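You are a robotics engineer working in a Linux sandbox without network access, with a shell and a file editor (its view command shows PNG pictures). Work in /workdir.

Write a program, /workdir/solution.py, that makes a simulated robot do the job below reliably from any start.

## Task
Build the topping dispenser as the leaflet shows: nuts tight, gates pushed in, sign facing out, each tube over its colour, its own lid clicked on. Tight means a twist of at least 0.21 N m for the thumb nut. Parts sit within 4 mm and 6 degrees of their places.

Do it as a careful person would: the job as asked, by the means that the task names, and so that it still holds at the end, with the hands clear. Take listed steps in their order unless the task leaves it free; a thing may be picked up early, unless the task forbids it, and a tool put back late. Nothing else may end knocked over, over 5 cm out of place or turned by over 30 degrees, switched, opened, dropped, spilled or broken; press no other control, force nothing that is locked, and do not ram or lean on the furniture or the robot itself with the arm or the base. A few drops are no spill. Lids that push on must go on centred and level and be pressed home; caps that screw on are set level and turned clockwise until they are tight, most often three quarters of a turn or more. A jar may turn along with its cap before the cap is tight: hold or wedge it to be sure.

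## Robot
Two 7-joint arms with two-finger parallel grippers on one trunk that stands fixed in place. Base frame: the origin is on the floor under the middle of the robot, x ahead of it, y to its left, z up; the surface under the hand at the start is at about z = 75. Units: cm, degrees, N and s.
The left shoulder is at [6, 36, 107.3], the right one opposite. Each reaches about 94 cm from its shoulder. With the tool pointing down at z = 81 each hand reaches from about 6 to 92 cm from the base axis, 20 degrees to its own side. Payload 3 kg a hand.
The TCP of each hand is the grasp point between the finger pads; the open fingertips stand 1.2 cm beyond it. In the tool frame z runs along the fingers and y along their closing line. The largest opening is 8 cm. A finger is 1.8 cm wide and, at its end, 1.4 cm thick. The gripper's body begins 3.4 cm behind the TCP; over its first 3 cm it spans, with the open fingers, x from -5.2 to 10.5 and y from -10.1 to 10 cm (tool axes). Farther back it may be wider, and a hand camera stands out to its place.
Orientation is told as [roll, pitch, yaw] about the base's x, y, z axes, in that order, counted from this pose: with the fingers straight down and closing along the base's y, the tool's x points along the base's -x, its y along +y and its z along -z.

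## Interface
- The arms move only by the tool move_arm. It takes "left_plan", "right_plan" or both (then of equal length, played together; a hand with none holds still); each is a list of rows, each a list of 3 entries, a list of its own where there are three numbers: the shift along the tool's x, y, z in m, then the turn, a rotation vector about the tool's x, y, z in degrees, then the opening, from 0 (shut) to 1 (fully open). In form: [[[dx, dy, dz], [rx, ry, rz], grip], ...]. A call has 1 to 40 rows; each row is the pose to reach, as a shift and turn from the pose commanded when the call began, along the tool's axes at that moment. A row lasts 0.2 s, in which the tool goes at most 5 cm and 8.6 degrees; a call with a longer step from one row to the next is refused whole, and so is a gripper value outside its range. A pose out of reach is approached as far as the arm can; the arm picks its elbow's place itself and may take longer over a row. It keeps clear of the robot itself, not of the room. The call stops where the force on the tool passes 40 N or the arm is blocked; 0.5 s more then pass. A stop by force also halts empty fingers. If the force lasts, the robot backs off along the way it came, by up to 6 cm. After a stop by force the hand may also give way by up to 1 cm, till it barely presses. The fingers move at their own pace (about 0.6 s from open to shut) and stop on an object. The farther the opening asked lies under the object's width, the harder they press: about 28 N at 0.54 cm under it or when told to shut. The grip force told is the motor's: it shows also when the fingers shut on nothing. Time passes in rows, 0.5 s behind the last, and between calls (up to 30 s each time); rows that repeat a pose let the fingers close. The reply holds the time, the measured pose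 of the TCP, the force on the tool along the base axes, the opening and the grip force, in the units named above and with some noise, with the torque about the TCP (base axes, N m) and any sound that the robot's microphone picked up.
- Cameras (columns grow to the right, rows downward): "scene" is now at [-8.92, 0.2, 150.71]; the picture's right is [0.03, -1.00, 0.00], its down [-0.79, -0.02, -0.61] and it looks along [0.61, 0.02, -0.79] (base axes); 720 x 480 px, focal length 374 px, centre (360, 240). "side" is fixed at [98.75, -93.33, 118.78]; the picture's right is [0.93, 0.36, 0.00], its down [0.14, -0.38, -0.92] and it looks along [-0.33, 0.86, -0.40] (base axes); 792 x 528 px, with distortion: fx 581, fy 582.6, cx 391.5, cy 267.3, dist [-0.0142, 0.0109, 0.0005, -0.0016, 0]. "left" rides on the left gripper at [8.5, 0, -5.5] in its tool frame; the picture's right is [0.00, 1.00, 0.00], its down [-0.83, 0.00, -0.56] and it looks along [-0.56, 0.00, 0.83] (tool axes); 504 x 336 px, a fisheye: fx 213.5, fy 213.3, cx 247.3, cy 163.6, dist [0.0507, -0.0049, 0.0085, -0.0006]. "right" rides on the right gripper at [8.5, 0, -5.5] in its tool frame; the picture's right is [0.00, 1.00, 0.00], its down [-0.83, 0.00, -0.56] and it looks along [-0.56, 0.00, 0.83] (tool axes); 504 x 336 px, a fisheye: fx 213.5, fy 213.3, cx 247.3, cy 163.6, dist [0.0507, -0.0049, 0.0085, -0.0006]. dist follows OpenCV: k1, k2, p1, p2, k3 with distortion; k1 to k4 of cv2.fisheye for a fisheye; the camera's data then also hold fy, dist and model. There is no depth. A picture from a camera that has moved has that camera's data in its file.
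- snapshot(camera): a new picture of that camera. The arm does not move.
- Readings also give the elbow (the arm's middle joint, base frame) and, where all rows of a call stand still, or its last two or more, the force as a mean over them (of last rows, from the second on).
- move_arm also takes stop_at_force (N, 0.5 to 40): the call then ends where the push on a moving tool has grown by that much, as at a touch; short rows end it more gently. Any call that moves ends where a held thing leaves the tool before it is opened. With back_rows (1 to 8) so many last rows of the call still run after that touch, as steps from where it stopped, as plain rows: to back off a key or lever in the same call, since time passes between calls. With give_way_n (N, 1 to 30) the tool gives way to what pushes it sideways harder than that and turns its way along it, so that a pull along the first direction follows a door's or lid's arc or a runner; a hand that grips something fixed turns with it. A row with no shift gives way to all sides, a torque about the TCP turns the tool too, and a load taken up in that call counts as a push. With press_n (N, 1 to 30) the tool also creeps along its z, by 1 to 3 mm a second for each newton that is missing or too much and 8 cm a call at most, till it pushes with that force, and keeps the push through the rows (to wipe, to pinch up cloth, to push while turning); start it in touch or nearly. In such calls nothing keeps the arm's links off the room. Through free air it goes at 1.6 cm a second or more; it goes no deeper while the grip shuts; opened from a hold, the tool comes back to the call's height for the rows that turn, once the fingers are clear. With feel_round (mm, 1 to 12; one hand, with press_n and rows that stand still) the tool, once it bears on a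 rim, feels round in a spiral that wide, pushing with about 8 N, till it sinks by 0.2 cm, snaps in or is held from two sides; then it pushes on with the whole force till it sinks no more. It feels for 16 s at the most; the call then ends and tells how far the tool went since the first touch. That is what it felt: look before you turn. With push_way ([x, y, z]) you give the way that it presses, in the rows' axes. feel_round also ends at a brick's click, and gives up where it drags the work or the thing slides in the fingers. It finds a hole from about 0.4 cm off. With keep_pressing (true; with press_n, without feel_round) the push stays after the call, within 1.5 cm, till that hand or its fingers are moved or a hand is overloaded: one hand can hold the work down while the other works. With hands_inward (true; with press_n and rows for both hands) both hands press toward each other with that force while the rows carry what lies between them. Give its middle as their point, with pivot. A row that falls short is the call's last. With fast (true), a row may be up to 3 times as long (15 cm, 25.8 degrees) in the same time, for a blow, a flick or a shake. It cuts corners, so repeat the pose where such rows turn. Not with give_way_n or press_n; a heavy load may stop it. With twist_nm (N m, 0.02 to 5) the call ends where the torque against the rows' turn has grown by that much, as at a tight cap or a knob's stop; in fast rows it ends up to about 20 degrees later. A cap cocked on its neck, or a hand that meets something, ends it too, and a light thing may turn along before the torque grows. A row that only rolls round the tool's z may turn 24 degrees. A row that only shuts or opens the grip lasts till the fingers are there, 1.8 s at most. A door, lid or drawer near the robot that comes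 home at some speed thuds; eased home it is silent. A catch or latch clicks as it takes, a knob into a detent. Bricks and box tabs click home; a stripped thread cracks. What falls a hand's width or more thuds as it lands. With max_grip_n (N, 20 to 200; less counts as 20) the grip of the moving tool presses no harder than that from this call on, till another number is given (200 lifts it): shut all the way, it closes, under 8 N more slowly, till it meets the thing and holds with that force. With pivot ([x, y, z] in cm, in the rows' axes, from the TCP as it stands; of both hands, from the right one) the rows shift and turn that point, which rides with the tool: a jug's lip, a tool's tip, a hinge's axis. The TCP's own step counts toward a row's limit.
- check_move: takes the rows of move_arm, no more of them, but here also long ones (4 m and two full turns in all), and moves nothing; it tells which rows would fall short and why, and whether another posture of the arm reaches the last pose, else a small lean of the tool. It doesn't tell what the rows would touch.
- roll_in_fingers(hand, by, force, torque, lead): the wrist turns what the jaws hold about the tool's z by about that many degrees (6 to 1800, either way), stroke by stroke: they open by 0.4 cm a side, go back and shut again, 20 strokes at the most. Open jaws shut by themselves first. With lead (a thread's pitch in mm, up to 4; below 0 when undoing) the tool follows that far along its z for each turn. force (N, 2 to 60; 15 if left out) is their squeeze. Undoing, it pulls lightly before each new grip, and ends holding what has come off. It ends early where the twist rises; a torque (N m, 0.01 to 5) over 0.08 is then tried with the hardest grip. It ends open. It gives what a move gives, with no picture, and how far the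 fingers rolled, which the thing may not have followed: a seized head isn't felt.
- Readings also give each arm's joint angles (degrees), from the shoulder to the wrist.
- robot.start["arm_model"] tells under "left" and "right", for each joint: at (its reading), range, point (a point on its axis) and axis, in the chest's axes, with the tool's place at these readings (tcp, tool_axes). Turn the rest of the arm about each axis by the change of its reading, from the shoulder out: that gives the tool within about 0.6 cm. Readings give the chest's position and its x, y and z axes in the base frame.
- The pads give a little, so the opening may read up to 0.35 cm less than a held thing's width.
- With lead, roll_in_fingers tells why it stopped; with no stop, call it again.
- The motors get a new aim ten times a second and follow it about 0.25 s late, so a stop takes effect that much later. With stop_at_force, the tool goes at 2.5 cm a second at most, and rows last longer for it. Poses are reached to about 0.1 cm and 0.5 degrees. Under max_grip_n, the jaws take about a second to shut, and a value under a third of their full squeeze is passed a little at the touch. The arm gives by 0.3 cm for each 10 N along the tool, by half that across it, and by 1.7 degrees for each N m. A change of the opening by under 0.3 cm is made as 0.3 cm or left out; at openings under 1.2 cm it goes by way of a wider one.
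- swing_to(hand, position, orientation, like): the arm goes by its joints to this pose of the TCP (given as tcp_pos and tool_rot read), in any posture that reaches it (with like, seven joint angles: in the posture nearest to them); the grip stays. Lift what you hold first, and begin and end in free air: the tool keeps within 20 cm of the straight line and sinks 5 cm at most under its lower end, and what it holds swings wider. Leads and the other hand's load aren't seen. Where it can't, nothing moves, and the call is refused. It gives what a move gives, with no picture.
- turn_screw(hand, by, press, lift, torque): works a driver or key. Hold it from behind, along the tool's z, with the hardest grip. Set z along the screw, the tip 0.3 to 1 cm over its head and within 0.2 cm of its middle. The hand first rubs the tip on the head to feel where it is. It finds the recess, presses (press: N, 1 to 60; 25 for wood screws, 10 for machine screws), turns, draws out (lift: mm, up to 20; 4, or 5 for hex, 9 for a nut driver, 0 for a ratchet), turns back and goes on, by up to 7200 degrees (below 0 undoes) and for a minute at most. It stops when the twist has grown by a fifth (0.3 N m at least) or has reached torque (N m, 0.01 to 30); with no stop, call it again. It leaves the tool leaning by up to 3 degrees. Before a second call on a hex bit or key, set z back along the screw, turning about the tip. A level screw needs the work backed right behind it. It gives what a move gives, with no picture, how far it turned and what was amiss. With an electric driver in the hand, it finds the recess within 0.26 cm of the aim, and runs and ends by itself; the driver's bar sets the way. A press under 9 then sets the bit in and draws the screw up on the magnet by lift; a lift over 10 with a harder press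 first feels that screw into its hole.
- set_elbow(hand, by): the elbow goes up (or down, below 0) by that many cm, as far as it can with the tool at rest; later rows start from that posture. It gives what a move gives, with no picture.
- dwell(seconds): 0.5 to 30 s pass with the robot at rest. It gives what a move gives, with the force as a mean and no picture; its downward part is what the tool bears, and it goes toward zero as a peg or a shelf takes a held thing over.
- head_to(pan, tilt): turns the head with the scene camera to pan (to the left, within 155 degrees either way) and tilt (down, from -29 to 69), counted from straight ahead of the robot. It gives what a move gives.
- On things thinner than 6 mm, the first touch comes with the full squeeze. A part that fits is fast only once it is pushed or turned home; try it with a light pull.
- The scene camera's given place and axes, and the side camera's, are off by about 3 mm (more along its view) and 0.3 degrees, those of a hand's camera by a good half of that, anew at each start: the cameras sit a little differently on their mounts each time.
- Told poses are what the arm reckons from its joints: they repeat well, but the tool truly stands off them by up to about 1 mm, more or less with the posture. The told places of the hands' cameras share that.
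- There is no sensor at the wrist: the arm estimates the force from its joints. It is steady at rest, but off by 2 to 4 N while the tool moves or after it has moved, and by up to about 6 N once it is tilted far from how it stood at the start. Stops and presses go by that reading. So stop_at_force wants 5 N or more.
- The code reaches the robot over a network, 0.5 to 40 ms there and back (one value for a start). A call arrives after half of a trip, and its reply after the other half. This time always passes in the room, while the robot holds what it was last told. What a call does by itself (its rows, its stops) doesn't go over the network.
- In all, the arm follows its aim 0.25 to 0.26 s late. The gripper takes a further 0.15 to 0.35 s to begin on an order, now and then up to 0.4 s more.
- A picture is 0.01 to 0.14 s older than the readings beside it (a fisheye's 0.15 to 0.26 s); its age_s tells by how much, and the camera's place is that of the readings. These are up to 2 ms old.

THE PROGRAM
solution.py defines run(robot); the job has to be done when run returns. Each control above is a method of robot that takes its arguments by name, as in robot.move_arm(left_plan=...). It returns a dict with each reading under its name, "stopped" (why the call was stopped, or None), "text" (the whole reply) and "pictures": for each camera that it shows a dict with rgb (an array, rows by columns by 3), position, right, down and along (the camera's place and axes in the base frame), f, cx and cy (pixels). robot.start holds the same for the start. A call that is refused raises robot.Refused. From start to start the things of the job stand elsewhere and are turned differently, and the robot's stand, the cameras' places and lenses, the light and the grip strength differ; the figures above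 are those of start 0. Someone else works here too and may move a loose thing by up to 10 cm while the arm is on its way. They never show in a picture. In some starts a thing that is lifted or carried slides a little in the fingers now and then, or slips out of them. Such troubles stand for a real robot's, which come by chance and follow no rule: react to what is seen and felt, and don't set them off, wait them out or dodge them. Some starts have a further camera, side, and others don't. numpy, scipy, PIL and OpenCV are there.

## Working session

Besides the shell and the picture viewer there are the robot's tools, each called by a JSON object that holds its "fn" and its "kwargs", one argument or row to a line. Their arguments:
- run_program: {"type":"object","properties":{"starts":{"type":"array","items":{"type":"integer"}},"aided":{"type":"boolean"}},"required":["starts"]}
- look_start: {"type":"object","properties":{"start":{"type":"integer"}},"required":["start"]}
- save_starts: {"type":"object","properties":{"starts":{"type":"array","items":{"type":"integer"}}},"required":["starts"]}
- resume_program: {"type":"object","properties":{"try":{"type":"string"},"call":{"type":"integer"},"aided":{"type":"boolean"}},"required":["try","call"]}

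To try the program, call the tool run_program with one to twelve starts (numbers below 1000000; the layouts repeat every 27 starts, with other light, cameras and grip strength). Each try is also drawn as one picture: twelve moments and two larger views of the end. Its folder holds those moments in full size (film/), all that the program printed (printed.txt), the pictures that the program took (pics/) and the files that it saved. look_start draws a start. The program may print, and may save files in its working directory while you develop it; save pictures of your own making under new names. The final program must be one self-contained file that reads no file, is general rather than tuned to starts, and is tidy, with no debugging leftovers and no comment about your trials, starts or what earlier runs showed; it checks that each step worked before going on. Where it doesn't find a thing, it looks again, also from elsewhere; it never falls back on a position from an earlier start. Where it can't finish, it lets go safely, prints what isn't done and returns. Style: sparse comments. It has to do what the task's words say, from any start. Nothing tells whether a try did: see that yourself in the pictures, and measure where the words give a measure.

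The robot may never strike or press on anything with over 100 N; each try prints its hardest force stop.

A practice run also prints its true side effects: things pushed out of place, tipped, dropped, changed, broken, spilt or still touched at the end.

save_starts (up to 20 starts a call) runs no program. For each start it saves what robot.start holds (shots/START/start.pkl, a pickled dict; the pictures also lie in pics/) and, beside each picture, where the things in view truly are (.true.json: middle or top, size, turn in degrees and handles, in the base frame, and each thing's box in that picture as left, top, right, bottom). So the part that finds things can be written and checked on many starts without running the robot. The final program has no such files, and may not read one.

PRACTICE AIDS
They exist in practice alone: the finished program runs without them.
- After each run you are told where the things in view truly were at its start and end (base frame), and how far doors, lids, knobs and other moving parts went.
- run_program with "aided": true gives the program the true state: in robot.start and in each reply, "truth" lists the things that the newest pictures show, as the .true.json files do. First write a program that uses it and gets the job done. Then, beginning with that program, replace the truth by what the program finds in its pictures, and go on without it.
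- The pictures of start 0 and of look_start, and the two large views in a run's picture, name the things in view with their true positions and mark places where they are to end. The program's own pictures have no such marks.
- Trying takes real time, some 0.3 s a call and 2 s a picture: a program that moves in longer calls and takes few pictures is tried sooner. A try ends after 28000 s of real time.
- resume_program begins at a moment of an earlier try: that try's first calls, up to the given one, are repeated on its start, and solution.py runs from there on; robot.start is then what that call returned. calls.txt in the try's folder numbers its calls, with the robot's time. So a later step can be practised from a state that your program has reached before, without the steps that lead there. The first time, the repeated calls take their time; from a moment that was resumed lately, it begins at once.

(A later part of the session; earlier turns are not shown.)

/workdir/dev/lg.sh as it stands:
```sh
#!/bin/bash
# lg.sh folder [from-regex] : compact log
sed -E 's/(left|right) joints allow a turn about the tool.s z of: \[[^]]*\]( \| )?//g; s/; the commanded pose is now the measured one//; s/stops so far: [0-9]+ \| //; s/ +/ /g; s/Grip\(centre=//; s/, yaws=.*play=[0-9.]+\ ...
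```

```bash
cd /workdir && cat dev/dry.py dev/dryall.sh dev/harness.py dev/sl.sh build.py; ls dev
```

```text
"""dry.py STATE|layout...: runs the planning and motion logic on a kinematic stand-in, with perfect sight."""
exec(open('/workdir/dev/lib.py').read())
VERB='-v' in sys.argv; _S['quiet']=not VERB
class Dry(FakeRobot):
    def answer(s,**k): return dict(stopped=None,text='',**k)
    def put(s,h,pose,q):
        s.rig.reply.update({h.name+'_tcp_pos':pose[:3,3].copy(),h.name+'_tool_rot':Rotation.from_matrix((pose@FINGERS_DOWN)[:3,:3]).as_euler('xyz',True),h.name+'_joint angles':q})
    def move_arm(s,**a):
        s.calls+=1
        for h in s.rig.hands:
            rows=a.get(h.name+'_plan')
            if not rows: continue
            p0=last=h.pose; q=h.reading('joint angles')
            for d,r,g in rows:
                pose=p0@shift(*np.array(d)*100)@turn(*r); dd,da=apart(last,pose); last=pose; s.rows+=1
                assert dd<5 and da<8.6,('long row',dd,da)
                for _ in range(2):
                    tool,pts,ax=h.chain(q); J=np.vstack([np.radians(np.cross(ax,tool[:3,3]-pts)).T,ax.T]); q=q+J.T@np.linalg.solve(J@J.T+1e-4*np.eye(6),difference(tool,pose))
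                s.put(h,pose,q); T=[s.rig.bench.wall]+s.rig.bench.others(h.load,*[t for t in s.rig.bench.every(SIGN) if s.rig.other(h).load is t])
                if dd>.01 or da>.1:
                    own=h.balls(pose,h.gap,(pts[3],pts[4],ax[4]*np.sign(ax[4]@(pts[4]-pts[3])))); rm=s.rig.rooms(own,T)
                    if rm.min()<-.05 and not (g==0 and T[rm.argmin()].kind in (STAND,*LIDS) and not h.load) and T[rm.argmin()].kind is not SIGN: log('HIT',T[rm.argmin()].kind.name,rm.min(),own[(T[rm.argmin()].distance(own[:,:3])-own[:,3]).argmin(),3],h.gap,[(f.name,f.lineno) for f in traceback.extract_stack()[4:-3]]); s.hits[(_S['step'],T[rm.argmin()].kind.name)]=round(min(rm.min(),s.hits.get((_S['step'],T[rm.argmin()].kind.name),0)),1)
            s.rig.reply[h.name+'_finger_gap']=g*8 if g else s.width
        return s.answer()
    def set_elbow(s,hand,by):
        h=s.rig.hands[hand=='right']; s.put(h,h.pose,np.array(h.posture(h.pose)[0])); return s.answer()
    def swing_to(s,hand,**a): return s.set_elbow(hand,0)
    def roll_in_fingers(s,hand,**a): s.rig.reply[hand+'_finger_gap']=3.75; return {'stopped':'torque asked for','text':'','fingers rolled':2200}
    def dwell(s,**a): return s.answer()
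Rig.call=_call; Rig.look=lambda s,h:None
Worker.refit=lambda *a,**k:True; Worker.check_hold=lambda *a,**k:None; examine=lambda kind,pose,*a,**k:Thing(kind,pose)
exec(open('/workdir/dev/dry_stubs.py').read())
def dry(name):
    R=_S['R']=Dry(); R.calls=R.rows=0; R.hits={}; t0=time.time(); _S['step']=-1
    if '/' in name: B=builder(name); first=int(name[-2:])
    else:
        B=Builder(FakeRobot()); b=B.bench=B.rig.bench=bench(name); B.planner=Planner(B.rig); first=1
        if not b.every(SIGN): b.things.append(Thing(SIGN,b.the(HOLDER).pose@IN_HOLDER))
        sg=[t for t in truth(name) if 'sign' in t['name']][0]
        if abs(wrapped(yaw_of(b.the(HOLDER).pose)-sg['yaw']))>90: b.the(HOLDER).pose=b.the(HOLDER).pose@turn(z=180)
        b.the(SIGN).pose=b.the(HOLDER).pose@IN_HOLDER; b.the(SIGN).parent=b.the(HOLDER)
        for t in b.things:
            if t.kind in SMALL+LARGE and tilt_of(t.pose)<5: t.pose[2,3]=75+(.65 if t.pose[2,3]>75.35 else 0)
    R.rig=B.rig; B.rig.robot=R
    if '/' not in name:
        for h in B.rig.hands: R.put(h,h.rest,np.array(h.posture(h.rest)[0]))
    out='ok'; notes=R.notes=[]
    for k,(nm,step) in enumerate(B.steps()):
        if k<first or k>LAST: continue
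        _S['step']=k; log('STEP',k,nm)
        try: B.persist(step)
        except Trouble as e:
            out='FAIL %d %s: %s [%s]'%(k,nm,e,' '.join(f.name for f in traceback.extract_tb(e.__traceback__)[2:]))
            if VERB: traceback.print_exc()
            pickle.dump(_state(B),open('/workdir/runs/dry/%s_%02d.pkl'%(name.split('/')[-1].split('_')[0],k),'wb'))
            break
    print(name,out,'calls',R.calls,'rows',R.rows,'%.0fs'%(time.time()-t0),' '.join(notes),' '.join('!%d:%s%.1f'%(a,b,v) for (a,b),v in R.hits.items()),flush=True); return B
LAST=int(os.environ.get('LAST',99))
if __name__=='__main__':
    for n in sys.argv[1:]:
        if n[0]!='-': B=dry(n)
#!/bin/bash
cd /workdir; L=${@:-$(seq 0 26)}; echo $L | tr ' ' '\n' | xargs -P 2 -n 1 timeout 500 python dev/dry.py 2>&1 | sed 's/relay://g; s/ _t / /; s/ _r / /' | grep "^[0-9]\|Error\|src/" | sort -nu | cut -c1-260


# ---- practice harness
import time, pickle, traceback
cv2.setNumThreads(1)
np.set_printoptions(suppress=True, linewidth=200, precision=2)
KINDS = {k.name: k for k in list(globals().values()) + LIDS if isinstance(k, Kind)}
_S = dict(file=None, t0=time.time(), calls=0, pics=0, quiet=False)
def log(*a):
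    if _S['quiet']: return
    text = ' '.join('%.2f' % x if isinstance(x, (float, np.floating)) else str(x) for x in a)
    if _S['file'] is None: print(text)
    else: print('[%d %ds]' % (_S['calls'], time.time() - _S['t0']), text, file=_S['file'], flush=True)
def P(pose): return '(%.2f %.2f %.2f|%.1f t%.1f)' % (*pose[:3, 3], yaw_of(pose), tilt_of(pose))
def dump(bench):
    if _S['file']:
        pickle.dump([(t.kind.name, t.pose, t.score, t.flavour) for t in [bench.table, bench.wall] + bench.things], open('bench_%04d.pkl' % _S['calls'], 'wb'))
def undump(rows):
    b = Bench.__new__(Bench); b.table, b.wall, *b.things = [Thing(KINDS[r[0]], np.array(r[1]), *r[2:4]) for r in rows]; rim = b.table.surface()[:, :2]; b.area = rim.min(0) - 2, rim.max(0) + 2; return b
def overlay(v, things, s=2, box=None, gamma=.8):
    im = cv2.resize(np.clip(255 * (v.rgb[..., ::-1] / 255) ** gamma, 0, 255).astype('u1'), None, fx=s, fy=s, interpolation=cv2.INTER_CUBIC)
    v = copy.copy(v); v.carried = []
    for t in things:
        m = Matches(v, t.kind.shape, t.pose, 4, [(u.kind.shape, u.pose) for u in things if u is not t])
        tr = m.trust() / m.weight
        for p, w in zip(m.pixels, tr): cv2.circle(im, tuple(np.round((p + .5) * s - .5).astype(int).tolist()), 1 if s > 1 else 0, (0, 255, 0) if w > .4 else (0, 0, 255), -1)
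    return im if box is None else im[box[1] * s:box[3] * s, box[0] * s:box[2] * s]
_call, _look = Rig.call, Rig.look
def _flush(rig):
    last = _S.pop('view', None)
    if last and _S['file']:
        n, v, hand, gap = last
        with open('views.pkl', 'ab') as f:
            pickle.dump(dict(call=n, pic=_S['pics'], hand=hand.name, tool=v.tool, mount=inverse(v.tool) @ v.pose, gap=gap, grey=v.grey,
                things=[(t.kind.name, t.pose, t.score, t.flavour) for t in [rig.bench.table, rig.bench.wall] + rig.bench.things] if rig.bench else None), f)
def _logged(self, control, **a):
    _flush(self)
    r = _call(self, control, **a); _S['calls'] += 1
    extra = [l for l in r['text'].split('\n') if l and not l.startswith(('left_', 'right_', 'chest', 'head', 'clock'))]
    opts = {k: v for k, v in a.items() if not k.endswith('_plan')}
    if control != 'snapshot' and (r['stopped'] or opts):
        h = a.get('hand') or ('left' if 'left_plan' in a else 'right')
        log('   ', control, {k: np.round(v, 2).tolist() if isinstance(v, (list, float)) else v for k, v in opts.items()}, h, self.reply[h + '_tcp_pos'], 'F', self.reply[h + '_contact_force'], 'T', self.reply[h + '_ft_torque'], 'gap', self.reply[h + '_finger_gap'], ' | '.join(extra)[:400])
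    elif any('sound' in l.lower() or 'heard' in l.lower() for l in extra): log('   ', control, ' | '.join(extra)[:300])
    return r
def _looked(self, hand):
    v = _look(self, hand); _S['rig'] = self; _S['pics'] += 1; _S['view'] = (_S['calls'], v, hand, hand.gap); return v
Rig.call, Rig.look = _logged, _looked
_run = run
def run(robot):
    _S['file'] = open('log.txt', 'w'); _S['t0'] = time.time(); _S['calls'] = _S['pics'] = 0
    st = globals().get('RESUME')
    if st:
        _S['calls'] = st['calls']; fake = dict(right=[1, 0, 0], down=[0, 1, 0], along=[0, 0, 1], position=[0, 0, 0])
        robot.start.update(pictures=dict(left=fake, right=fake), arm_model=dict(left=st['hands'][0][3], right=st['hands'][1][3]))
    try: (globals().get('practice') or _run)(robot)
    except Exception: log(traceback.format_exc()); print(traceback.format_exc()[-250:])
    if 'rig' in _S: _flush(_S['rig'])
    log('end; cpu', time.process_time())

def _state(b):
    T = [b.bench.table, b.bench.wall] + b.bench.things
    return dict(step=_S['step'], calls=_S['calls'], reply={k: v for k, v in b.rig.reply.items() if k.startswith(('left_', 'right_', 'chest'))}, things=[(t.kind.name, t.pose, t.score, t.flavour, T.index(t.parent) if t.parent else None) for t in T], area=b.bench.area,
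        fitted={(k.name, p): T.index(t) for (k, p), t in b.fitted.items()}, hands=[(h.mount, h.grey, h.opening, h.model) for h in b.rig.hands],
        rest={k: v for k, v in vars(b).items() if isinstance(v, np.ndarray)})
def restore(b, st):
    b.bench = b.rig.bench = undump(st['things']); b.bench.area = st['area']; b.planner = Planner(b.rig)
    T = [b.bench.table, b.bench.wall] + b.bench.things
    for t, r in zip(T, st['things']): t.parent = T[r[4]] if r[4] else None
    b.fitted = {(KINDS[k], p): T[i] for (k, p), i in st['fitted'].items()}
    for h, r in zip(b.rig.hands, st['hands']): h.mount, h.grey, h.opening, h.model = r
    vars(b).update(st['rest'])
def skip(b, name):
    _S['step'] = _S.get('step', -1) + 1
    st = globals().get('RESUME')
    if st and _S['step'] < st['step'] or _S['step'] > globals().get('LAST', 99) + 1 or _S['step'] in globals().get('SKIP', ()): return True
    if st and _S['step'] == st['step']: restore(b, st)
    log('STEP', _S['step'], name)
    if b.bench: pickle.dump(_state(b), open('state_%02d.pkl' % _S['step'], 'wb'))
    return _S['step'] > globals().get('LAST', 99)
#!/bin/bash
# short log: drops routine lines
W=${W:-330} /workdir/dev/lg.sh /workdir/runs/$1 "$2" | grep '^\[' | awk '/ take /{t=1} /gripped/{t=0; if(!ENVIRON["G"])next} /refit/{if(t&&$NF>0.4)next} /max_grip_n|set_elbow|swing_to/{if(!/TOUCH|stopped|ound|eard/)next} /saf/{if(!/TOUCH|stopped|ound|eard/)next} {print}' | sed -E "s/\{'hand[^}]*\} //; s/, width=[0-9.]+//"
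"""python build.py [final] [extra.py]: concatenates src/*.py; lines ending in #DEV are kept only in practice builds."""
import sys,glob,re
final='final' in sys.argv
text=''.join(open(f).read() for f in sorted(glob.glob('/workdir/src/[0-9]*.py')))
if final: text=''.join(l for l in text.splitlines(True) if not l.rstrip().endswith('#DEV'))
else:
    text='import os\nos.environ.update(OPENBLAS_NUM_THREADS="1", OMP_NUM_THREADS="1")\n'+text
    text+=open('/workdir/dev/harness.py').read()
    for f in sys.argv[1:]: text+='RESUME = pickle.loads(%r)\n'%open(f,'rb').read() if f.endswith('.pkl') else 'LAST = %s\n'%f if f.isdigit() else open(f).read()
compile(text,'solution.py','exec'); open('/workdir/solution.py','w').write(text); print(len(text.splitlines()),'lines')
acc.py
base0.py
calibrate_old.py
cam.py
d1.py
dry.py
dry_stubs.py
dryall.sh
ed.py
harness.py
lg.sh
lib.py
m1.py
m2.py
measure.py
mem.py
mont.py
o1.py
o2.py
ortho0.py
ov.py
p1.py
p_gate.py
p_sign.py
p_sign2.py
rt.py
short.py
sl.sh
survey.py
tips.py
```

```bash
cd /workdir && cat src/30_view* src/40_find*
```

```text
# ---------------------------------------------------------------- pictures and edge fitting

PLAN_FOCAL, PLAN_HALF = 170, 290
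COLOURS = ("grey", "black", "filled", "orange", "wood", *FLAVOURS)


def ramp(value, zero, one):
    return np.clip((value - zero) / (one - zero), 0, 1)


def likeness(colour, tone):
    """How well tones (logarithms of RGB over the table's grey) match a named colour."""
    red, green, blue = tone[..., 0], tone[..., 1], tone[..., 2]
    redness, yellowness, light = red - green, (red + green) / 2 - blue, (red + green + blue) / 3
    hue, chroma = np.degrees(np.arctan2(yellowness, redness)), np.hypot(redness, yellowness)
    if colour == "grey":
        return ramp(chroma, 0.34, 0.22) * ramp(light, -1.1, -0.6)
    if colour == "black":
        return ramp(chroma, 0.3, 0.18) * ramp(light, -0.15, -0.55)
    if colour == "filled":
        return np.max([likeness(name, tone) for name in ("black", "pink", "green")], axis=0)
    low, high, least = {"pink": (-25, 20, 0.25), "brown": (25, 65, 0.12), "orange": (40, 75, 0.65),
                        "wood": (55, 88, 0.28), "green": (98, 170, 0.25)}[colour]
    match = ramp(hue, low - 10, low) * ramp(hue, high + 10, high) * ramp(chroma, 0.55 * least, least)
    if colour == "orange":
        return match * ramp(redness, 0.25, 0.36)
    return match * ramp(light, -0.1, -0.45) if colour == "brown" else match


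def fingertip_edges():
    """The sharp edges of the open hand's black pads, in the tool frame."""
    ends = [((0.88, 4.15, 1.0), (0.88, 4.7, 1.0)), ((0.88, 4.917, 0.9), (0.88, 4.933, -0.35)),
            ((0.6, 4.771, -0.55), (-0.7, 4.765, -0.55)), ((-0.88, 4.1, -0.48), (-0.88, 4.6, -0.48))]
    return np.vstack([segment(*np.array(pair) * (1, side, 1), 0.1) for side in SIDES for pair in ends])


PADS = Shape([], [fingertip_edges()], step=0.2)


@lru_cache(maxsize=None)
def hand_outline(gap):
    solids = [Box(span(2.6), span(10.3), (-10, -3.2))]
    for side in SIDES:
        solids += [Box(span(1.1), (side * (gap / 2 - 0.1), side * (gap / 2 + 1.6)), (-1, 1.35)),
                   Box(span(1.3), (side * gap / 2, side * (gap / 2 + 2.6)), (-3.4, -0.3))]
    return Shape(solids)


class View:
    """A picture from a hand's fisheye camera."""

    def __init__(self, picture, tool, mount, gap, grey=None):
        self.tool, self.pose, self.hand = tool, tool @ mount, hand_outline(round(gap, 1))
        self.focal = np.array([picture["f"], picture["fy"]], np.float32)
        self.middle = np.array([picture["cx"], picture["cy"]], np.float32)
        self.lens = np.array([*picture["dist"][::-1], 1], np.float32)
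        self.rgb = cv2.GaussianBlur(np.asarray(picture["rgb"], np.float32), (0, 0), 0.6)
        self.grey = np.median(self.rgb[:200, 80:-80], axis=(0, 1)) if grey is None else grey
        self.carried = []

    def in_tool_frame(self):
        view = copy.copy(self)
        view.tool, view.pose, view.carried = np.eye(4), inverse(self.tool) @ self.pose, []
        return view

    def remount(self, correction):
        self.pose = self.pose @ correction
        vars(self).pop("plan", None)

    @property
    def eye(self):
        return self.pose[:3, 3]

    def pixels(self, local):
        off_axis = np.hypot(local[..., 0], local[..., 1]) + 1e-6
        angle = np.minimum(np.arctan2(off_axis, local[..., 2]), 1.6)
        scale = angle * np.polyval(self.lens, angle * angle) / off_axis
        return local[..., :2] * scale[..., None] * self.focal + self.middle

    def project(self, points):
        return self.pixels(apply(inverse(self.pose), points))

    def covers(self, pixels, border=3):
        height, width = self.rgb.shape[:2]
        offset = (pixels - self.middle) / self.focal
        return ((pixels[..., 0] > border) & (pixels[..., 0] < width - 1 - border) & (pixels[..., 1] > border)
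                & (pixels[..., 1] < height - 1 - border)
                & (np.hypot(offset[..., 0], offset[..., 1]) < 1.15 - border / self.focal[0]))

    def unhidden(self, points, blockers):
        keep = np.ones(len(points), bool)
        for shape, pose in [(self.hand, self.tool), *self.carried, *blockers]:
            way, offset = points - self.eye, apply(pose, shape.centre) - self.eye
            nearest = way * np.clip(way @ offset / (way ** 2).sum(1), 0, 1)[:, None]
            close = keep & (np.linalg.norm(nearest - offset, axis=1) < shape.radius)
            if close.any():
                keep[close] = ~shape.hides(apply(inverse(pose), points[close]), apply(inverse(pose), self.eye))
        return keep

    def sees(self, points, blockers):
        return self.covers(self.project(points)) & self.unhidden(points, blockers)

    def tones(self, pixels):
        rgb = cv2.remap(self.rgb, pixels.astype(np.float32), None, cv2.INTER_LINEAR)
        return np.log((rgb + 12) / (self.grey + 12))

    def plan_mask(self, things):
        mask = np.ones((2 * PLAN_HALF, 2 * PLAN_HALF), np.uint8)
        for thing in things:
            for corners in thing.kind.shape.hulls:
                rays = apply(thing.pose, corners) - self.eye
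                pixels = rays[:, 1::-1] / np.maximum(-rays[:, 2:], 1) * PLAN_FOCAL + PLAN_HALF
                cv2.fillConvexPoly(mask, cv2.convexHull(np.round(pixels).astype(np.int32)), 0)
        return cv2.erode(mask, None, iterations=2)

    @cached_property
    def plan(self):
        """The picture's colours and edges as if the camera had looked straight down, weighted by steepness."""
        marks = (np.arange(2 * PLAN_HALF, dtype=np.float32) - PLAN_HALF) / PLAN_FOCAL
        rays = np.stack(np.broadcast_arrays(marks[:, None], marks, np.float32(-1)), -1)
        pixels = self.pixels(rays @ self.pose[:3, :3].astype(np.float32))
        few = rays[2::4, 2::4]
        hidden = ~self.unhidden(self.eye + 30 * few.reshape(-1, 3), [])
        hidden = cv2.dilate(hidden.reshape(few.shape[:2]).astype(np.uint8), None).repeat(4, 0).repeat(4, 1)
        weight, tones = (self.covers(pixels) & (hidden == 0)) / (rays ** 2).sum(-1) ** 2, self.tones(pixels)
        layers = {colour: (likeness(colour, tones) * weight * 255 + 0.5).astype(np.uint8) for colour in COLOURS}
        along_x, along_y = [cv2.Scharr(tones, -1, k, 1 - k) / 32 for k in (0, 1)]
        doubled = np.dstack([(along_y ** 2 - along_x ** 2).mean(2), (-2 * along_x * along_y).mean(2)])
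        doubled *= (255 * weight / (np.linalg.norm(doubled, axis=2) + 0.02 ** 2))[..., None]
        return dict(layers, weight=(255 * weight + 0.5).astype(np.uint8), edges=np.round(doubled).astype(np.int16))


class Matches:
    """The image edges that lie near the visible edges of a shape."""

    def __init__(self, view, shape, pose, reach, blockers=()):
        edges = PADS.lines[0] if shape is PADS else shape.outline(apply(inverse(pose), view.eye))
        points = apply(pose, edges[:, :3])
        pixels = view.project(points)
        along = view.project(apply(pose, edges[:, :3] + 0.02 * edges[:, 3:6])) - pixels
        length = np.linalg.norm(along, axis=1) + 1e-9
        keep = view.covers(pixels, reach + 2)
        keep &= length > 0.3 * 0.02 * view.focal[0] / np.linalg.norm(points - view.eye, axis=1)
        if shape is not PADS:
            keep[keep] = view.unhidden(points[keep], blockers)
        self.view, self.edges, self.pixels = view, edges[keep], pixels[keep]
        along = along[keep] / length[keep, None]
        self.normals = along[:, ::-1] * [1, -1]
        self.weight = np.minimum(1, length[keep] / 0.02 * shape.step / 4)
        self.offsets = self.gains = self.merits = np.zeros((0, 2 + reach // 3))
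        if keep.any():
            self._scan(along, reach)

    def _scan(self, along, reach):
        steps = np.arange(-reach - 1, reach + 1.01, 0.5)
        grid = self.pixels[:, None] + steps[:, None] * self.normals[:, None]
        profile = np.mean([cv2.remap(self.view.rgb, (grid + side * along[:, None]).astype(np.float32), None,
                                     cv2.INTER_CUBIC) for side in (-1.2, 0, 1.2)], axis=0)
        slope = np.sqrt(((profile[:, 2:] - profile[:, :-2]) ** 2).mean(2))
        left, mid, right = slope[:, :-2], slope[:, 1:-1], slope[:, 2:]
        peak = (mid > left) & (mid >= right)
        offsets = steps[2:-2] + np.where(peak, 0.25 * (left - right) / (left - 2 * mid + right - 1e-9), 0)
        power = np.where(peak, mid / (1.5 + 0.015 * profile[:, 2:-2].mean(2)), 0) ** 2
        gains = self.weight[:, None] * power / (power + 1 + 0.1 * cv2.dilate(power, np.ones((1, 13), np.uint8)))
        strongest = np.argsort(-power, axis=1)[:, :self.offsets.shape[1]]
        self.offsets, self.gains, self.merits = [np.take_along_axis(values, strongest, 1)
                                                 for values in (offsets, gains, gains * (power / 25) ** 0.3)]

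    def across(self, pixels):
        return ((pixels - self.pixels) * self.normals).sum(1)

    def trust(self, moved=0.0, width=1.0):
        return (self.gains * np.exp(-0.5 * ((self.offsets.T - moved).T / width) ** 2)).max(1)


def settle(matches, moved, sigma, prior, widths, starts=1, scatter=1.0):
    """Robust least squares, from some starts, for the change that puts model edges on image edges.

    moved(change) gives the edge points' movements across their edges, one array for each Matches.
    """
    free = np.flatnonzero(sigma)
    base = np.concatenate(moved(0 * sigma))
    jacobian = np.column_stack([(np.concatenate(moved(0.01 * sigma * np.eye(len(sigma))[k])) - base) / 0.01
                                for k in free])
    offsets = np.concatenate([match.offsets for match in matches]) - base[:, None]
    merits = 0.5 * np.concatenate([match.merits for match in matches])
    if starts > 1 and len(base) > 300:
        jacobian, offsets, merits = [thinned(rows, 300) for rows in (jacobian, offsets, merits * len(base) / 300)]
    centre, rows = prior[free] / sigma[free], np.arange(len(offsets))
    changes = np.random.default_rng(0).normal(0, scatter, (starts, len(free))) * np.linspace(0, 1, starts)[:, None] ** 0.5
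    for width in np.repeat(widths, 3):
        misses = (offsets / width).astype(np.float32) - (changes @ jacobian.T / width).astype(np.float32)[..., None]
        pulls = merits.astype(np.float32) * np.exp(-0.5 * np.minimum(misses ** 2, 50))
        trust, target = pulls.max(2), offsets[rows, pulls.argmax(2)]
        scores = trust.sum(1) - (changes - centre) ** 2 @ np.full(len(free), 0.5)
        weighted = trust[:, None] * jacobian.T
        changes = np.linalg.solve(weighted @ jacobian + np.eye(len(free)),
                                  weighted @ target[..., None] + centre[:, None])[..., 0]
    change = 0 * sigma
    change[free] = changes[scores.argmax()] * sigma[free]
    return change


def agreement(matches, width=1.0):
    return sum(match.trust(width=width).sum() for match in matches) / (sum(match.weight.sum() for match in matches) + 3)


def fit(shape, guess, views, sigma, blockers=(), reach=6, about=(0, 0, 0), starts=1):
    """Refines a pose by its edges, turning it about one of its points. Also gives the share of the edges found."""
    pose = guess = guess @ shift(*about)
    back = inverse(shift(*about))
    rounds = (reach, [3, 2, 1.2][:2 + (starts > 1)], starts, 1), (6, [1.8, 1.2, 0.9], 1 + starts // 6, 0.2), (4, [1, 0.7], 1, 0)
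    for search, *options in rounds:
        matches = [Matches(view, shape, pose @ back, search, blockers) for view in views]

        def moved(change):
            return [match.across(match.view.project(apply(nudged(pose, change) @ back, match.edges[:, :3])))
                    for match in matches]

        pose = nudged(pose, settle(matches, moved, np.array(sigma, float), difference(pose, guess), *options))
    return pose @ back, agreement([Matches(view, shape, pose @ back, 4, blockers) for view in views])


def align_with_fingertips(views):
    """Shifts the camera of some open-handed views so that the fingertips appear where they are."""
    matches = [Matches(view.in_tool_frame(), PADS, np.eye(4), 16) for view in views]

    def trust(error):
        return sum(match.trust(match.across(match.view.project(match.edges[:, :3] + error)), 1.2).sum()
                   for match in matches)

    marks = spread(-0.6, 0.6, 0.06)
    error = np.array(max(itertools.product((-0.2, 0, 0.2), marks, marks), key=trust))
    for view in views:
        view.remount(shift(*-error @ matches[0].view.pose[:3, :3]))


def calibrate(cameras, things):
    """Corrects cameras, each a list of open-handed views, so that they agree on the things and the fingertips."""
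    sigma = np.array([[0.1, 0.1, 0.15, 0.2, 0.2, 0.2]] * len(cameras) + [[0.2, 0.2, 0, 0, 0, 1]] * len(things))
    for widths in ([2.5, 1.8], [1.4, 1], [0.8]):
        sightings = []
        for c, views in enumerate(cameras):
            sightings += [(c, c, Matches(view, PADS, view.tool, 5)) for view in views[:6]]
            for t, thing in enumerate(things, len(cameras)):
                blockers = [(other.kind.shape, other.pose) for other in things if other is not thing]
                sightings += [(c, t, Matches(view, thing.kind.shape, thing.pose, 5, blockers)) for view in views
                              if np.linalg.norm(view.eye - thing.centre) < 50 and tilt_of(thing.pose) < 1
                              and thing.kind.shape.radius < 19]

        def moved(change):
            changes, result = change.reshape(-1, 6), []
            for c, t, match in sightings:
                pixels = match.pixels
                if changes[[c, t]].any():
                    place = match.view.tool if t == c else nudged(things[t - len(cameras)].pose, changes[t])
                    camera = match.view.pose @ nudged(np.eye(4), changes[c])
                    pixels = match.view.pixels(apply(inverse(camera) @ place, match.edges[:, :3]))
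                result.append(match.across(pixels))
            return result

        best = settle([match for _, _, match in sightings], moved, sigma.ravel(), 0 * sigma.ravel(), widths)
        for views, change in zip(cameras, best.reshape(-1, 6)):
            for view in views:
                view.remount(nudged(np.eye(4), change))
        for thing, change in zip(things, best.reshape(-1, 6)[len(cameras):]):
            thing.pose = nudged(thing.pose, change)


# ---------------------------------------------------------------- finding things

class Sweep:
    """The edges and colours of several views, laid over each other level by level on a grid."""
    CELL = 0.35
    BINS = 12
    TOP = 13

    def __init__(self, views, low, high, masked=()):
        self.views, self.low = views, np.array(low, float)
        self.size = np.ceil((high - self.low) / self.CELL).astype(int)
        self.masks = [view.plan_mask(masked) for view in views]
        self.planes = {}

    def blend(self, level, layer):
        total = np.int16(0)
        for view, mask in zip(self.views, self.masks):
            zoom = PLAN_FOCAL / max(view.eye[2] - TABLE_Z - level * self.CELL, 2)
            corner = (self.low - view.eye[:2]) * zoom + PLAN_HALF
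            mapping = np.array([[zoom * self.CELL, 0, corner[1]], [0, zoom * self.CELL, corner[0]]])
            total = total + cv2.warpAffine(cv2.copyTo(view.plan[layer], mask), mapping, self.size[::-1].tolist(),
                                           flags=cv2.INTER_LINEAR | cv2.WARP_INVERSE_MAP)
        return total

    def plane(self, level, layer):
        """In per cent, a colour's share, or for a number the evidence of edges that run that way."""
        planes = self.planes.setdefault(level, {})
        if not planes:
            planes["scale"] = 100 / (self.blend(level, "weight") + np.float32(8))
        if layer in COLOURS and layer not in planes:
            planes[layer] = (self.blend(level, layer) * planes["scale"]).astype(np.int8)
        elif layer not in planes:
            first, second = [part * planes["scale"] for part in cv2.split(self.blend(level, "edges"))]
            for k, angle in enumerate(np.linspace(0, 2 * np.pi, self.BINS, endpoint=False, dtype=np.float32)):
                planes[k] = (first * np.cos(angle) + second * np.sin(angle)).astype(np.int8)
        return planes[layer]

    def total(self, cells, layers, low, high):
        result = np.zeros(high - low, np.int16)
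        for (x, y, level), layer in zip(cells.tolist(), layers):
            x0, y0 = low[0] + x, low[1] + y
            part = self.plane(level, layer)[max(x0, 0):max(high[0] + x, 0), max(y0, 0):max(high[1] + y, 0)]
            x0, y0 = max(-x0, 0), max(-y0, 0)
            result[x0:x0 + part.shape[0], y0:y0 + part.shape[1]] += part
        return result / np.float32(100 * len(cells))

    def proposals(self, kind, rest, count, centre=None, reach=None, yaws=None):
        """The likeliest poses of a kind that lies as rest says, but anywhere and turned any way."""
        shape = kind.shape
        rest = shift(*-apply(rest, shape.centre)[:2]) @ rest
        edges, (spots, colours) = shape.outline(apply(inverse(rest), [0, 0, 60])), shape.painted(None, 60)
        edges = thinned(edges[apply(rest, edges[:, :3])[:, 2] < self.TOP], 150)
        spots, colours = [part[apply(rest, spots)[:, 2] < self.TOP] for part in (spots, colours)]
        low, high = np.zeros(2, int), self.size
        if centre is not None:
            low, high = [np.clip((centre[:2] + side * reach - self.low) / self.CELL, 0, self.size).astype(int)
                         for side in SIDES]
            if (low == high).any():
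                return []
        yaws = yaws or (0, max(kind.period, 1) if abs(rest[2, 2]) > 0.99 else 360)
        best, best_yaw = np.full(high - low, -1, np.float32), np.zeros(high - low, np.float32)
        for yaw in np.arange(*yaws, np.degrees(0.6 / shape.radius)):
            pose = turn(z=yaw) @ rest
            ways = edges[:, 3:] @ pose[:3, :3].T
            bins = np.round(np.arctan2(ways[:, 1], ways[:, 0]) / np.pi * self.BINS).astype(int) % self.BINS
            score = self.total(np.round(apply(pose, edges[:, :3]) / self.CELL).astype(int), bins.tolist(), low, high)
            score *= 0.1 + self.total(np.round(apply(pose, spots) / self.CELL).astype(int), colours, low, high)
            best_yaw[score > best] = yaw
            np.maximum(best, score, out=best)
        peaks = np.argwhere(best == cv2.dilate(best, np.ones((7, 7), np.uint8)))
        peaks = peaks[np.argsort(-best[tuple(peaks.T)])[:count]]
        return [(best[x, y], shift(*self.low + (low + (x, y)) * self.CELL, TABLE_Z) @ turn(z=best_yaw[x, y]) @ rest)
                for x, y in peaks]


ON_TABLE = (0.4, 0.4, 0, 0, 0, 4)


def best_views(shape, pose, views, blockers, count):
    points = apply(pose, thinned(shape.skin, 30))
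    worth = [view.sees(points, blockers).mean() / np.linalg.norm(points.mean(0) - view.eye) for view in views]
    return [views[k] for k in np.argsort(worth)[::-1][:count] if worth[k] >= 0.3 * max(worth)]


def colour_match(shape, pose, views, blockers):
    matches = []
    for view in views:
        points, colours = shape.painted(apply(inverse(pose), view.eye), 200)
        points = apply(pose, points)
        pixels, seen = view.project(points), view.sees(points, blockers)
        for colour in set(colours):
            chosen = seen & (colours == colour)
            if chosen.any():
                matches.extend(likeness(colour, view.tones(pixels[None, chosen]))[0])
    return sum(matches) / (len(matches) + 2)


def examine(kind, guess, views, others, sigma=ON_TABLE, **search):
    """Fits a kind near a guess. The thing's score tells how well it matches the pictures."""
    blockers = [(other.kind.shape, other.pose) for other in others]
    views = best_views(kind.shape, guess, views, blockers, 4 if kind.shape.radius < 8 else 8)
    guesses = [guess] + [guess @ twin for twin in kind.twins if sigma is ON_TABLE]
    pose, edges = max((fit(kind.shape, each, views, sigma, blockers, **search) for each in guesses), key=lambda f: f[1])
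    return Thing(kind, pose, edges * colour_match(kind.shape, pose, views, blockers) ** 0.5)


def overlaps(thing, others, depth=0.25):
    for other in others:
        if other.kind in (RACK, HOLDER) and thing.pose[2, 3] > TABLE_Z + 0.4 and tilt_of(thing.pose) < 5:
            continue
        offset = np.linalg.norm(thing.centre - other.centre)
        if offset < thing.kind.shape.radius + other.kind.shape.radius:
            for first, second in ((thing, other), (other, thing)):
                distances = first.distance(second.surface(400))
                if offset < 2.2 or distances.min() < -depth or (distances < 0).mean() > 0.5 * depth:
                    return True
    return False


def candidates(kind, rests, sweep, known, table, count):
    found = []
    for rest in rests:
        free = (pose for _, pose in sweep.proposals(kind, rest, 60)
                if on_table(table, pose[:3, 3]) and not overlaps(Thing(kind, pose), known, 0.6))
        found += [examine(kind, pose, sweep.views, known) for pose in itertools.islice(free, count)]
    return found


def in_rack(kinds, rack, sweep, known):
    found = []
    for kind, (x, y, _, floor) in itertools.product(kinds & {TUBE, VALVE}, RACK_HOLES):
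        for _, pose in sweep.proposals(kind, shift(z=floor), 1, apply(rack.pose, (x, y, 0)), 1):
            found.append(examine(kind, pose, sweep.views, known))
    return found


def on_table(table, points, border=0.0):
    return (np.abs(apply(inverse(table.pose), points)[..., :2]) < TABLE_HALF - border).all()


def accept(found, wanted, known, least):
    """Moves the best of the found things that don't run into each other from wanted to known."""
    for thing in sorted(found, key=lambda thing: -thing.score):
        if thing.score >= least and thing.kind in wanted and not overlaps(thing, known):
            wanted.remove(thing.kind)
            known.append(thing)


def colourfulness(sign, views, blockers):
    """The evidence that the sign's front shows a pink and a green label; below zero where it is seen blank."""
    points, total = apply(sign, [[(middle + x, -0.25, 1.8) for x in spread(-2.4, 2.4, 0.2)] for middle in (0, 6)]), 0
    for view in views:
        pink, green = view.tones(view.project(points)) @ [1, -1, 0]
        seen = view.sees(points[0], blockers) & view.sees(points[1], blockers)
        total += max(-unit(view.eye - sign[:3, 3]) @ sign[:3, 1], 0) ** 2 * (pink - green - 0.17) @ seen
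    return total


def pinkness(tube, views, others):
    """Ranks a tube's filling from green (low) to pink (high). The wall is clear only where seen face on."""
    blockers = [(other.kind.shape, other.pose) for other in others if other is not tube]
    wall = np.vstack([circle(0, 0, z, 2.5, 0.5)[:, :3] for z in (3.6, 4.6, 5.6, 6.6)])
    points, normals = apply(tube.pose, wall), wall * [0.4, 0.4, 0] @ tube.pose[:3, :3].T
    values, weights = [], []
    for view in views:
        way, pixels = view.eye - points, view.project(points)
        facing = np.maximum((way * normals).sum(1) / np.linalg.norm(way, axis=1), 0)
        weights.append(facing ** 4 * view.sees(points, blockers) + 1e-9)
        values.append(view.tones(pixels[None])[0] @ [0.75, -1.25, 0.5])
    return np.average(values, weights=weights)
```

```bash
cd /workdir && cat dev/p_sign2.py dev/dry_stubs.py dev/lib.py dev/ed.py
```

```text
def practice(robot):
    b=Builder(robot); restore(b,RESUME); rig=b.rig; pl=b.planner
    team=dict(zip(rig.hands,b.offsets)); goal=b.bench.the(STAND).pose@IN_CLIPS; sign=b.bench.the(SIGN)
    def rep(n,look=False):
        tr=''
        if look:
            [rig.look(h) for h in team]; tr=[(t['name'][-6:],t['centre'],t['tilt'],t['foot_top_z']) for t in rig.reply['truth'] if 'sign' in t['name']]
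        log(n,*[x for h,o in team.items() for x in (apply(inverse(goal),h.pose[:3,3])-o[:3,3],h.reading('contact_force'))],tr)
    rep('start',1)
    for h in np.arange(1.45,-.3,-.15):
        rig.carry(team,[raised(goal,h)]*3); rep('%.2f'%h,1)
        if max(x.reading('contact_force')[2] for x in team)>14: break
    rig.carry(pl.sign_team(b.bench.the(STAND).pose,1),[raised(goal,h)]*3); rep('open',1)
_take=Worker.take
def _t(s,thing,plan):
    def p():
        g=plan()
        if g: s.rig.robot.width=g.grip.width
        return g
    return _take(s,thing,p)
Worker.take=_t
_relay=Worker.relay
def _r(s,thing,plan): s.rig.robot.notes.append('relay:%d:%s'%(_S['step'],thing.kind.name.split()[-1])); return _relay(s,thing,plan)
Worker.relay=_r
Worker.look_round=lambda *a:[]
Builder.read_sign=lambda *a:None
Builder.squeeze=lambda s,team,sign:100*(15-abs(list(team.values())[0][0,3]))
_dp=Builder.draw_post
def _d(s,side,course,goal):
    s.rig.robot.width=1.8; a=s.bench.the(STAND).pose; _dp(s,side,course,goal); b=s.bench.the(STAND).pose
    s.rig.robot.notes.append('%s%.0f/%.0f'%(course.__name__[0],np.linalg.norm(post_of(a,side)-post_of(b,side)),apart(a,b)[1]))
Builder.draw_post=_d
_log=log
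def log(*a):
    if a[0]=='TROUBLE' or a[0]=='  no way': _S['R'].notes.append('<%d:%s>'%(_S['step'],str(a[1])[-22:]))
    _log(*a)
Worker.sticking_out=lambda *a:0
Rig.look=lambda s,h:type('V',(),dict(sees=lambda *a:np.zeros(1)))()
import os; os.environ.update(OPENBLAS_NUM_THREADS="1")
import sys,glob,json,time; sys.path.insert(0,'/workdir/dev')
from cam import load
from mont import mont
for _f in sorted(glob.glob('/workdir/src/[0-9]*.py')): exec(compile(open(_f).read(),_f,'exec'))
exec(open('/workdir/dev/harness.py').read())
NAMES={'dispenser stand':STAND,'crumb tray':TRAY,'dispenser bridge':BRIDGE,'topping sign':SIGN,'topping cup':CUP,'valve body':VALVE,'slide gate':GATE,'chocolate chip tube':TUBE,'sprinkle tube':TUBE,'pistachio tube':TUBE}
def truth(s):
    th=[]
    for f in sorted(glob.glob(f'/workdir/shots/{s}/pics/*.true.json')):
        for t in json.load(open(f))['things']:
            if not any(u['name']==t['name'] and u.get('centre')==t.get('centre') for u in th): th.append(t)
    return th
MOUNT=shift(8.5,0,-5.5)@turn(y=-34.2)@turn(z=90)
def fview(f,gap=8.):
    p=load(f); told=np.eye(4); told[:3]=np.column_stack([p[k] for k in("right","down","along","position")])
    m=shift(*([-.11,-.03,.03] if 'left' in f else [.04,.02,.06]))@MOUNT
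    v=View(p,told@inverse(m),m,gap); v.name=f; return v
def sviews(s):
    vs=[fview(f) for f in sorted(glob.glob(f'/workdir/runs/008_start{s}/pics/*t.png')+glob.glob(f'/workdir/runs/01[01]_start{s}/pics/*t.png')) if '000_' not in f]
    for h in('left','right'):
        own=[v for v in vs if h in v.name]; align_with_fingertips(own); g=np.median([v.grey for v in own],0)
        for v in own: v.grey=g
    return vs
SS=(0,1,2,4,5,9,12,14,18,21,23,26)
def bench(s): return undump(pickle.load(open(f'/workdir/benches/{s}.pkl','rb')))
COL={'stand':(0,0,0),'crumb tray':(150,150,150),'bridge':(60,150,200),'cup':(200,200,200),'thumb nut':(40,40,40),'valve body':(200,120,80),'slide gate':(0,120,255),'tube':(160,60,160),'brown lid':(30,60,100),'pink lid':(180,130,255),'green lid':(40,170,40),'rack':(110,190,220),'leaflet':(215,235,215),'easel':(190,215,190),'table':(240,240,240),'wall':(100,100,100)}
def plot(b,title='',k=3.6,ghosts=()):
    c=b.table.pose[:2,3]; W,H=int(128*k),int(86*k); im=np.full((H,W,3),255,'u1')
    px=lambda p:np.round(np.stack([W/2-(p[...,1]-c[1])*k,H/2-(p[...,0]-c[0])*k],-1)).astype('i4')
    for t in [b.table,b.wall]+b.every(EASEL_FOOT)+[t for t in b.things if t.kind is not EASEL_FOOT]:
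        for h in t.kind.shape.hulls: cv2.fillConvexPoly(im,cv2.convexHull(px(apply(t.pose,h))),COL.get(t.kind.name,(0,0,220)))
        if t.kind is STAND: cv2.line(im,*map(tuple,px(apply(t.pose,[(-9,-5,0),(9,-5,0)])).tolist()),(255,255,255),1)
    for t in ghosts: cv2.polylines(im,[cv2.convexHull(px(apply(t.pose,t.kind.shape.hulls[0])))],True,(0,0,255))
    for y in(-36,36): cv2.circle(im,tuple(px(np.array([6,y])).tolist()),int(80*k),(255,180,180))
    cv2.putText(im,str(title),(20,18),0,.6,(0,0,255),2); return im
class FakeRobot:
    Refused=KeyError
    def __init__(s): s.start=pickle.load(open('/workdir/shots/0/start.pkl','rb'))
def offline(b):
    rig=Rig(FakeRobot()); rig.bench=b
    for h in rig.hands: rig.reply[h.name+'_tcp_pos']=h.rest[:3,3].tolist(); rig.reply[h.name+'_tool_rot']=[0,0,0]
    return rig,Planner(rig)
def records(run):
    d=glob.glob(f'/workdir/runs/{run}')[0]; out={}
    with open(d+'/views.pkl','rb') as f:
        while True:
            try: r=pickle.load(f)
            except EOFError: break
            r['dir']=d; out[r['call']]=r
    return out
def rview(r):
    fs=sorted(glob.glob(r['dir']+'/pics/*t.png'),key=lambda f:int(f.split('/')[-1].split('_')[0]))[r['pic']-1:r['pic']+2]
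    f=min(fs,key=lambda f:np.linalg.norm(json.load(open(f[:-3]+'json'))['position']-(r['tool']@r['mount'])[:3,3])); v=View(load(f),r['tool'],r['mount'],r['gap'],r['grey']); v.name=f
    return v,(undump(r['things']) if r['things'] else None)
def grid(v,pose,axis,at,a0,a1,b0,b1,s,gamma=1.,tick=1.):
    i,j={'z':(0,1),'y':(0,2),'x':(1,2)}[axis]; a,b=np.meshgrid(np.arange(a0,a1,1/s),np.arange(b1,b0,-1/s)); Q=np.full(a.shape+(3,),float(at)); Q[...,i]=a; Q[...,j]=b
    im=cv2.remap(v.rgb[...,::-1].copy(),v.project(apply(pose,Q)).astype('f4'),None,cv2.INTER_CUBIC); im=(255*np.clip(im/255,0,1)**gamma).astype('u1')
    A,B=[np.arange(np.ceil(l/tick)*tick,h,tick) for l,h in((a0,a1),(b0,b1))]
    for a in A:
        for b in B: cv2.circle(im,(int(round((a-a0)*s)),int(round((b1-b)*s))),1,(0,0,255),-1)
        cv2.putText(im,'%g'%a,(int((a-a0)*s)-4,10),0,0.35,(0,0,255))
    for b in B: cv2.putText(im,'%g'%b,(0,int((b1-b)*s)+3),0,0.35,(0,0,255))
    return im
def builder(f):
    b=Builder(FakeRobot()); st=pickle.load(open('/workdir/runs/'+f+'.pkl','rb')); restore(b,st)
    for h in b.rig.hands: b.rig.reply.update({h.name+'_tcp_pos':h.rest[:3,3].tolist(),h.name+'_tool_rot':[0,0,0],h.name+'_joint angles':h.posture(h.rest)[0]})
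    b.rig.reply.update(st.get('reply',{})); return b
def why(S,n=6):
    """best near-misses of a site"""
    rig=S.rig; out=[]
    for p,g,h in itertools.product(PITCHES,S.part.kind.grips,rig.hands):
        for y in g.yaws:
            for sy in S.part.kind.symmetries:
                t=S.part.pose@sy@pointing_down(g.centre,y,p)
                if lean_of(t)>S.most_lean+3 or h.slack(t)<-3: continue
                own=h.balls(t,g.width+g.play); r=rig.rooms(own,S.things); o=rig.other(h); ap=rig.rooms(np.vstack([coarse(own)+(0,0,z,0) for z in range(0,26,3)]),rig.bench.tall)
                m={'slack':h.slack(t)-.4,'slack12':h.slack(raised(t,12))-.4,'table':over_table(own)-.1,'self':rig.rooms(own,[S.part])[0]-.1,S.things[r.argmin()].kind.name:r.min()-.35,'arms':rig.arms_apart({h:raised(t,12),o:o.rest})-3,'app_'+rig.bench.tall[ap.argmin()].kind.name:ap.min()-.2}
                out.append((-sum(min(v,0) for v in m.values()),'%s %s y%d p%d lean%.0f yaw%.0f '%(h.name,g.centre,y,p,lean_of(t),yaw_of(t))+' '.join('%s%.1f'%kv for kv in m.items() if kv[1]<0)))
    print(S.part.kind.name,P(S.part.pose),sum(o[0]==0 for o in out),'open'); [print('  ',o[1]) for o in sorted(out)[:n]]
def ed(p,*pairs):
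    p='/workdir/'+p if '/' in p else __import__('glob').glob(f'/workdir/src/{p}*.py')[0]; s=open(p).read()
    for a,b in zip(pairs[::2],pairs[1::2]):
        assert s.count(a)>=1,(p,a); s=s.replace(a,b)
    open(p,'w').write(s)
def cut(p,a,b,new=''):
    p=__import__('glob').glob(f'/workdir/src/{p}*.py')[0]; s=open(p).read(); i=s.index(a); j=s.index(b,i+1) if b else len(s)
    open(p,'w').write(s[:i]+new+s[j:])
```

```bash
cd /workdir && sed -n 1,135p src/10_geometry.py; ls runs | tail -8; ls runs/032_start20 runs/033_start20
```

```text
"""Builds the topping dispenser in the leaflet's order. Lengths in cm, angles in degrees."""
import contextlib
import copy
import itertools
import time
from dataclasses import dataclass
from functools import cached_property, lru_cache, partial

import cv2
import numpy as np
from scipy.spatial.distance import cdist
from scipy.spatial.transform import Rotation

TABLE_Z = 75.0
UP = np.array([0.0, 0.0, 1.0])


class Trouble(Exception):
    """A step did not work as planned."""


# ---------------------------------------------------------------- poses and solids

def shift(x=0.0, y=0.0, z=0.0):
    pose = np.eye(4)
    pose[:3, 3] = x, y, z
    return pose


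def turn(x=0.0, y=0.0, z=0.0):
    pose = np.eye(4)
    pose[:3, :3] = cv2.Rodrigues(np.radians([x, y, z], dtype=float))[0]
    return pose


def inverse(pose):
    result = np.eye(4)
    result[:3, :3] = pose[:3, :3].T
    result[:3, 3] = -pose[:3, 3] @ pose[:3, :3]
    return result


def apply(pose, points):
    return np.asarray(points) @ pose[:3, :3].T + pose[:3, 3]


def unit(vector):
    return vector / (np.linalg.norm(vector) + 1e-12)


def raised(pose, height):
    return shift(z=height) @ pose


def rotvec(rotation):
    return Rotation.from_matrix(rotation[:3, :3]).as_rotvec(degrees=True)


def nudged(pose, change):
    """Shifts a pose and turns it about its own origin, both in base axes."""
    result = turn(*change[3:]) @ pose
    result[:3, 3] = pose[:3, 3] + change[:3]
    return result


def difference(start, end):
    return np.r_[end[:3, 3] - start[:3, 3], rotvec(end @ inverse(start))]


def apart(start, end):
    change = difference(start, end)
    return np.linalg.norm(change[:3]), np.linalg.norm(change[3:])


def between(start, end, step, turn_step, long_way=False):
    change = difference(start, end)
    if long_way:
        change[3:] -= 360 * unit(change[3:])
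    count = max(1, int(np.ceil(max(np.linalg.norm(change[:3]) / step, np.linalg.norm(change[3:]) / turn_step))))
    return [nudged(start, change * k / count) for k in range(1, count + 1)]


def yaw_of(pose):
    return np.degrees(np.arctan2(pose[1, 0], pose[0, 0]))


def tilt_of(pose):
    return np.degrees(np.arccos(np.clip(pose[2, 2], -1, 1)))


def tilt_axis(pose):
    """The axis of its own about which a pose is tilted."""
    return unit(np.cross(pose[2, :3], UP) + (1e-4, 0, 0))


def wrapped(angle, period=360):
    return (angle + period / 2) % period - period / 2


def spread(low, high, step):
    return np.linspace(low, high, max(int(np.ceil((high - low) / step - 0.013)), 1) + 1)


def midpoints(low, high, step):
    marks = spread(low, high, step)
    return (marks[1:] + marks[:-1]) / 2


def thinned(rows, count):
    return rows[np.linspace(0, len(rows) - 1, min(count, len(rows))).astype(int)]


def segment(start, end, step):
    start, end = np.asarray(start, float), np.asarray(end, float)
    length = np.linalg.norm(end - start)
    points = start + midpoints(0, length, step)[:, None] * (end - start) / length
    return np.hstack([points, np.tile((end - start) / length, (len(points), 1))])


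def rectangle(x, y, z, step):
    return np.vstack([segment((x * i, y * j, z), (-x * j, y * i, z), step) for i in (-1, 1) for j in (-1, 1)])


def circle(x, y, z, radius, step):
    angle = midpoints(0, 2 * np.pi, min(step / radius, 0.5))
    cos, sin = np.cos(angle), np.sin(angle)
    return np.column_stack([x + radius * cos, y + radius * sin, z + 0 * cos, -sin, cos, 0 * cos])


class Box:
    """A block. Its holes are drilled from above and given as x, y, radius and the height of their floor."""

    def __init__(self, x, y, z, colour=None, drawn=True, holes=()):
        self.low, self.high = np.sort(np.array([x, y, z], float)).T
        self.colour, self.drawn, self.holes = colour, drawn, holes
027_start20
028_start20
029_start20
030_start20
031_start20
032_start20
033_start20
dry
runs/032_start20:
calls.txt
film
film.png
log.txt
pics
printed.txt
solution.py
state_14.pkl
state_15.pkl
state_16.pkl
state_26.pkl
state_40.pkl
views.pkl

runs/033_start20:
calls.txt
film
film.png
log.txt
pics
printed.txt
solution.py
views.pkl
```

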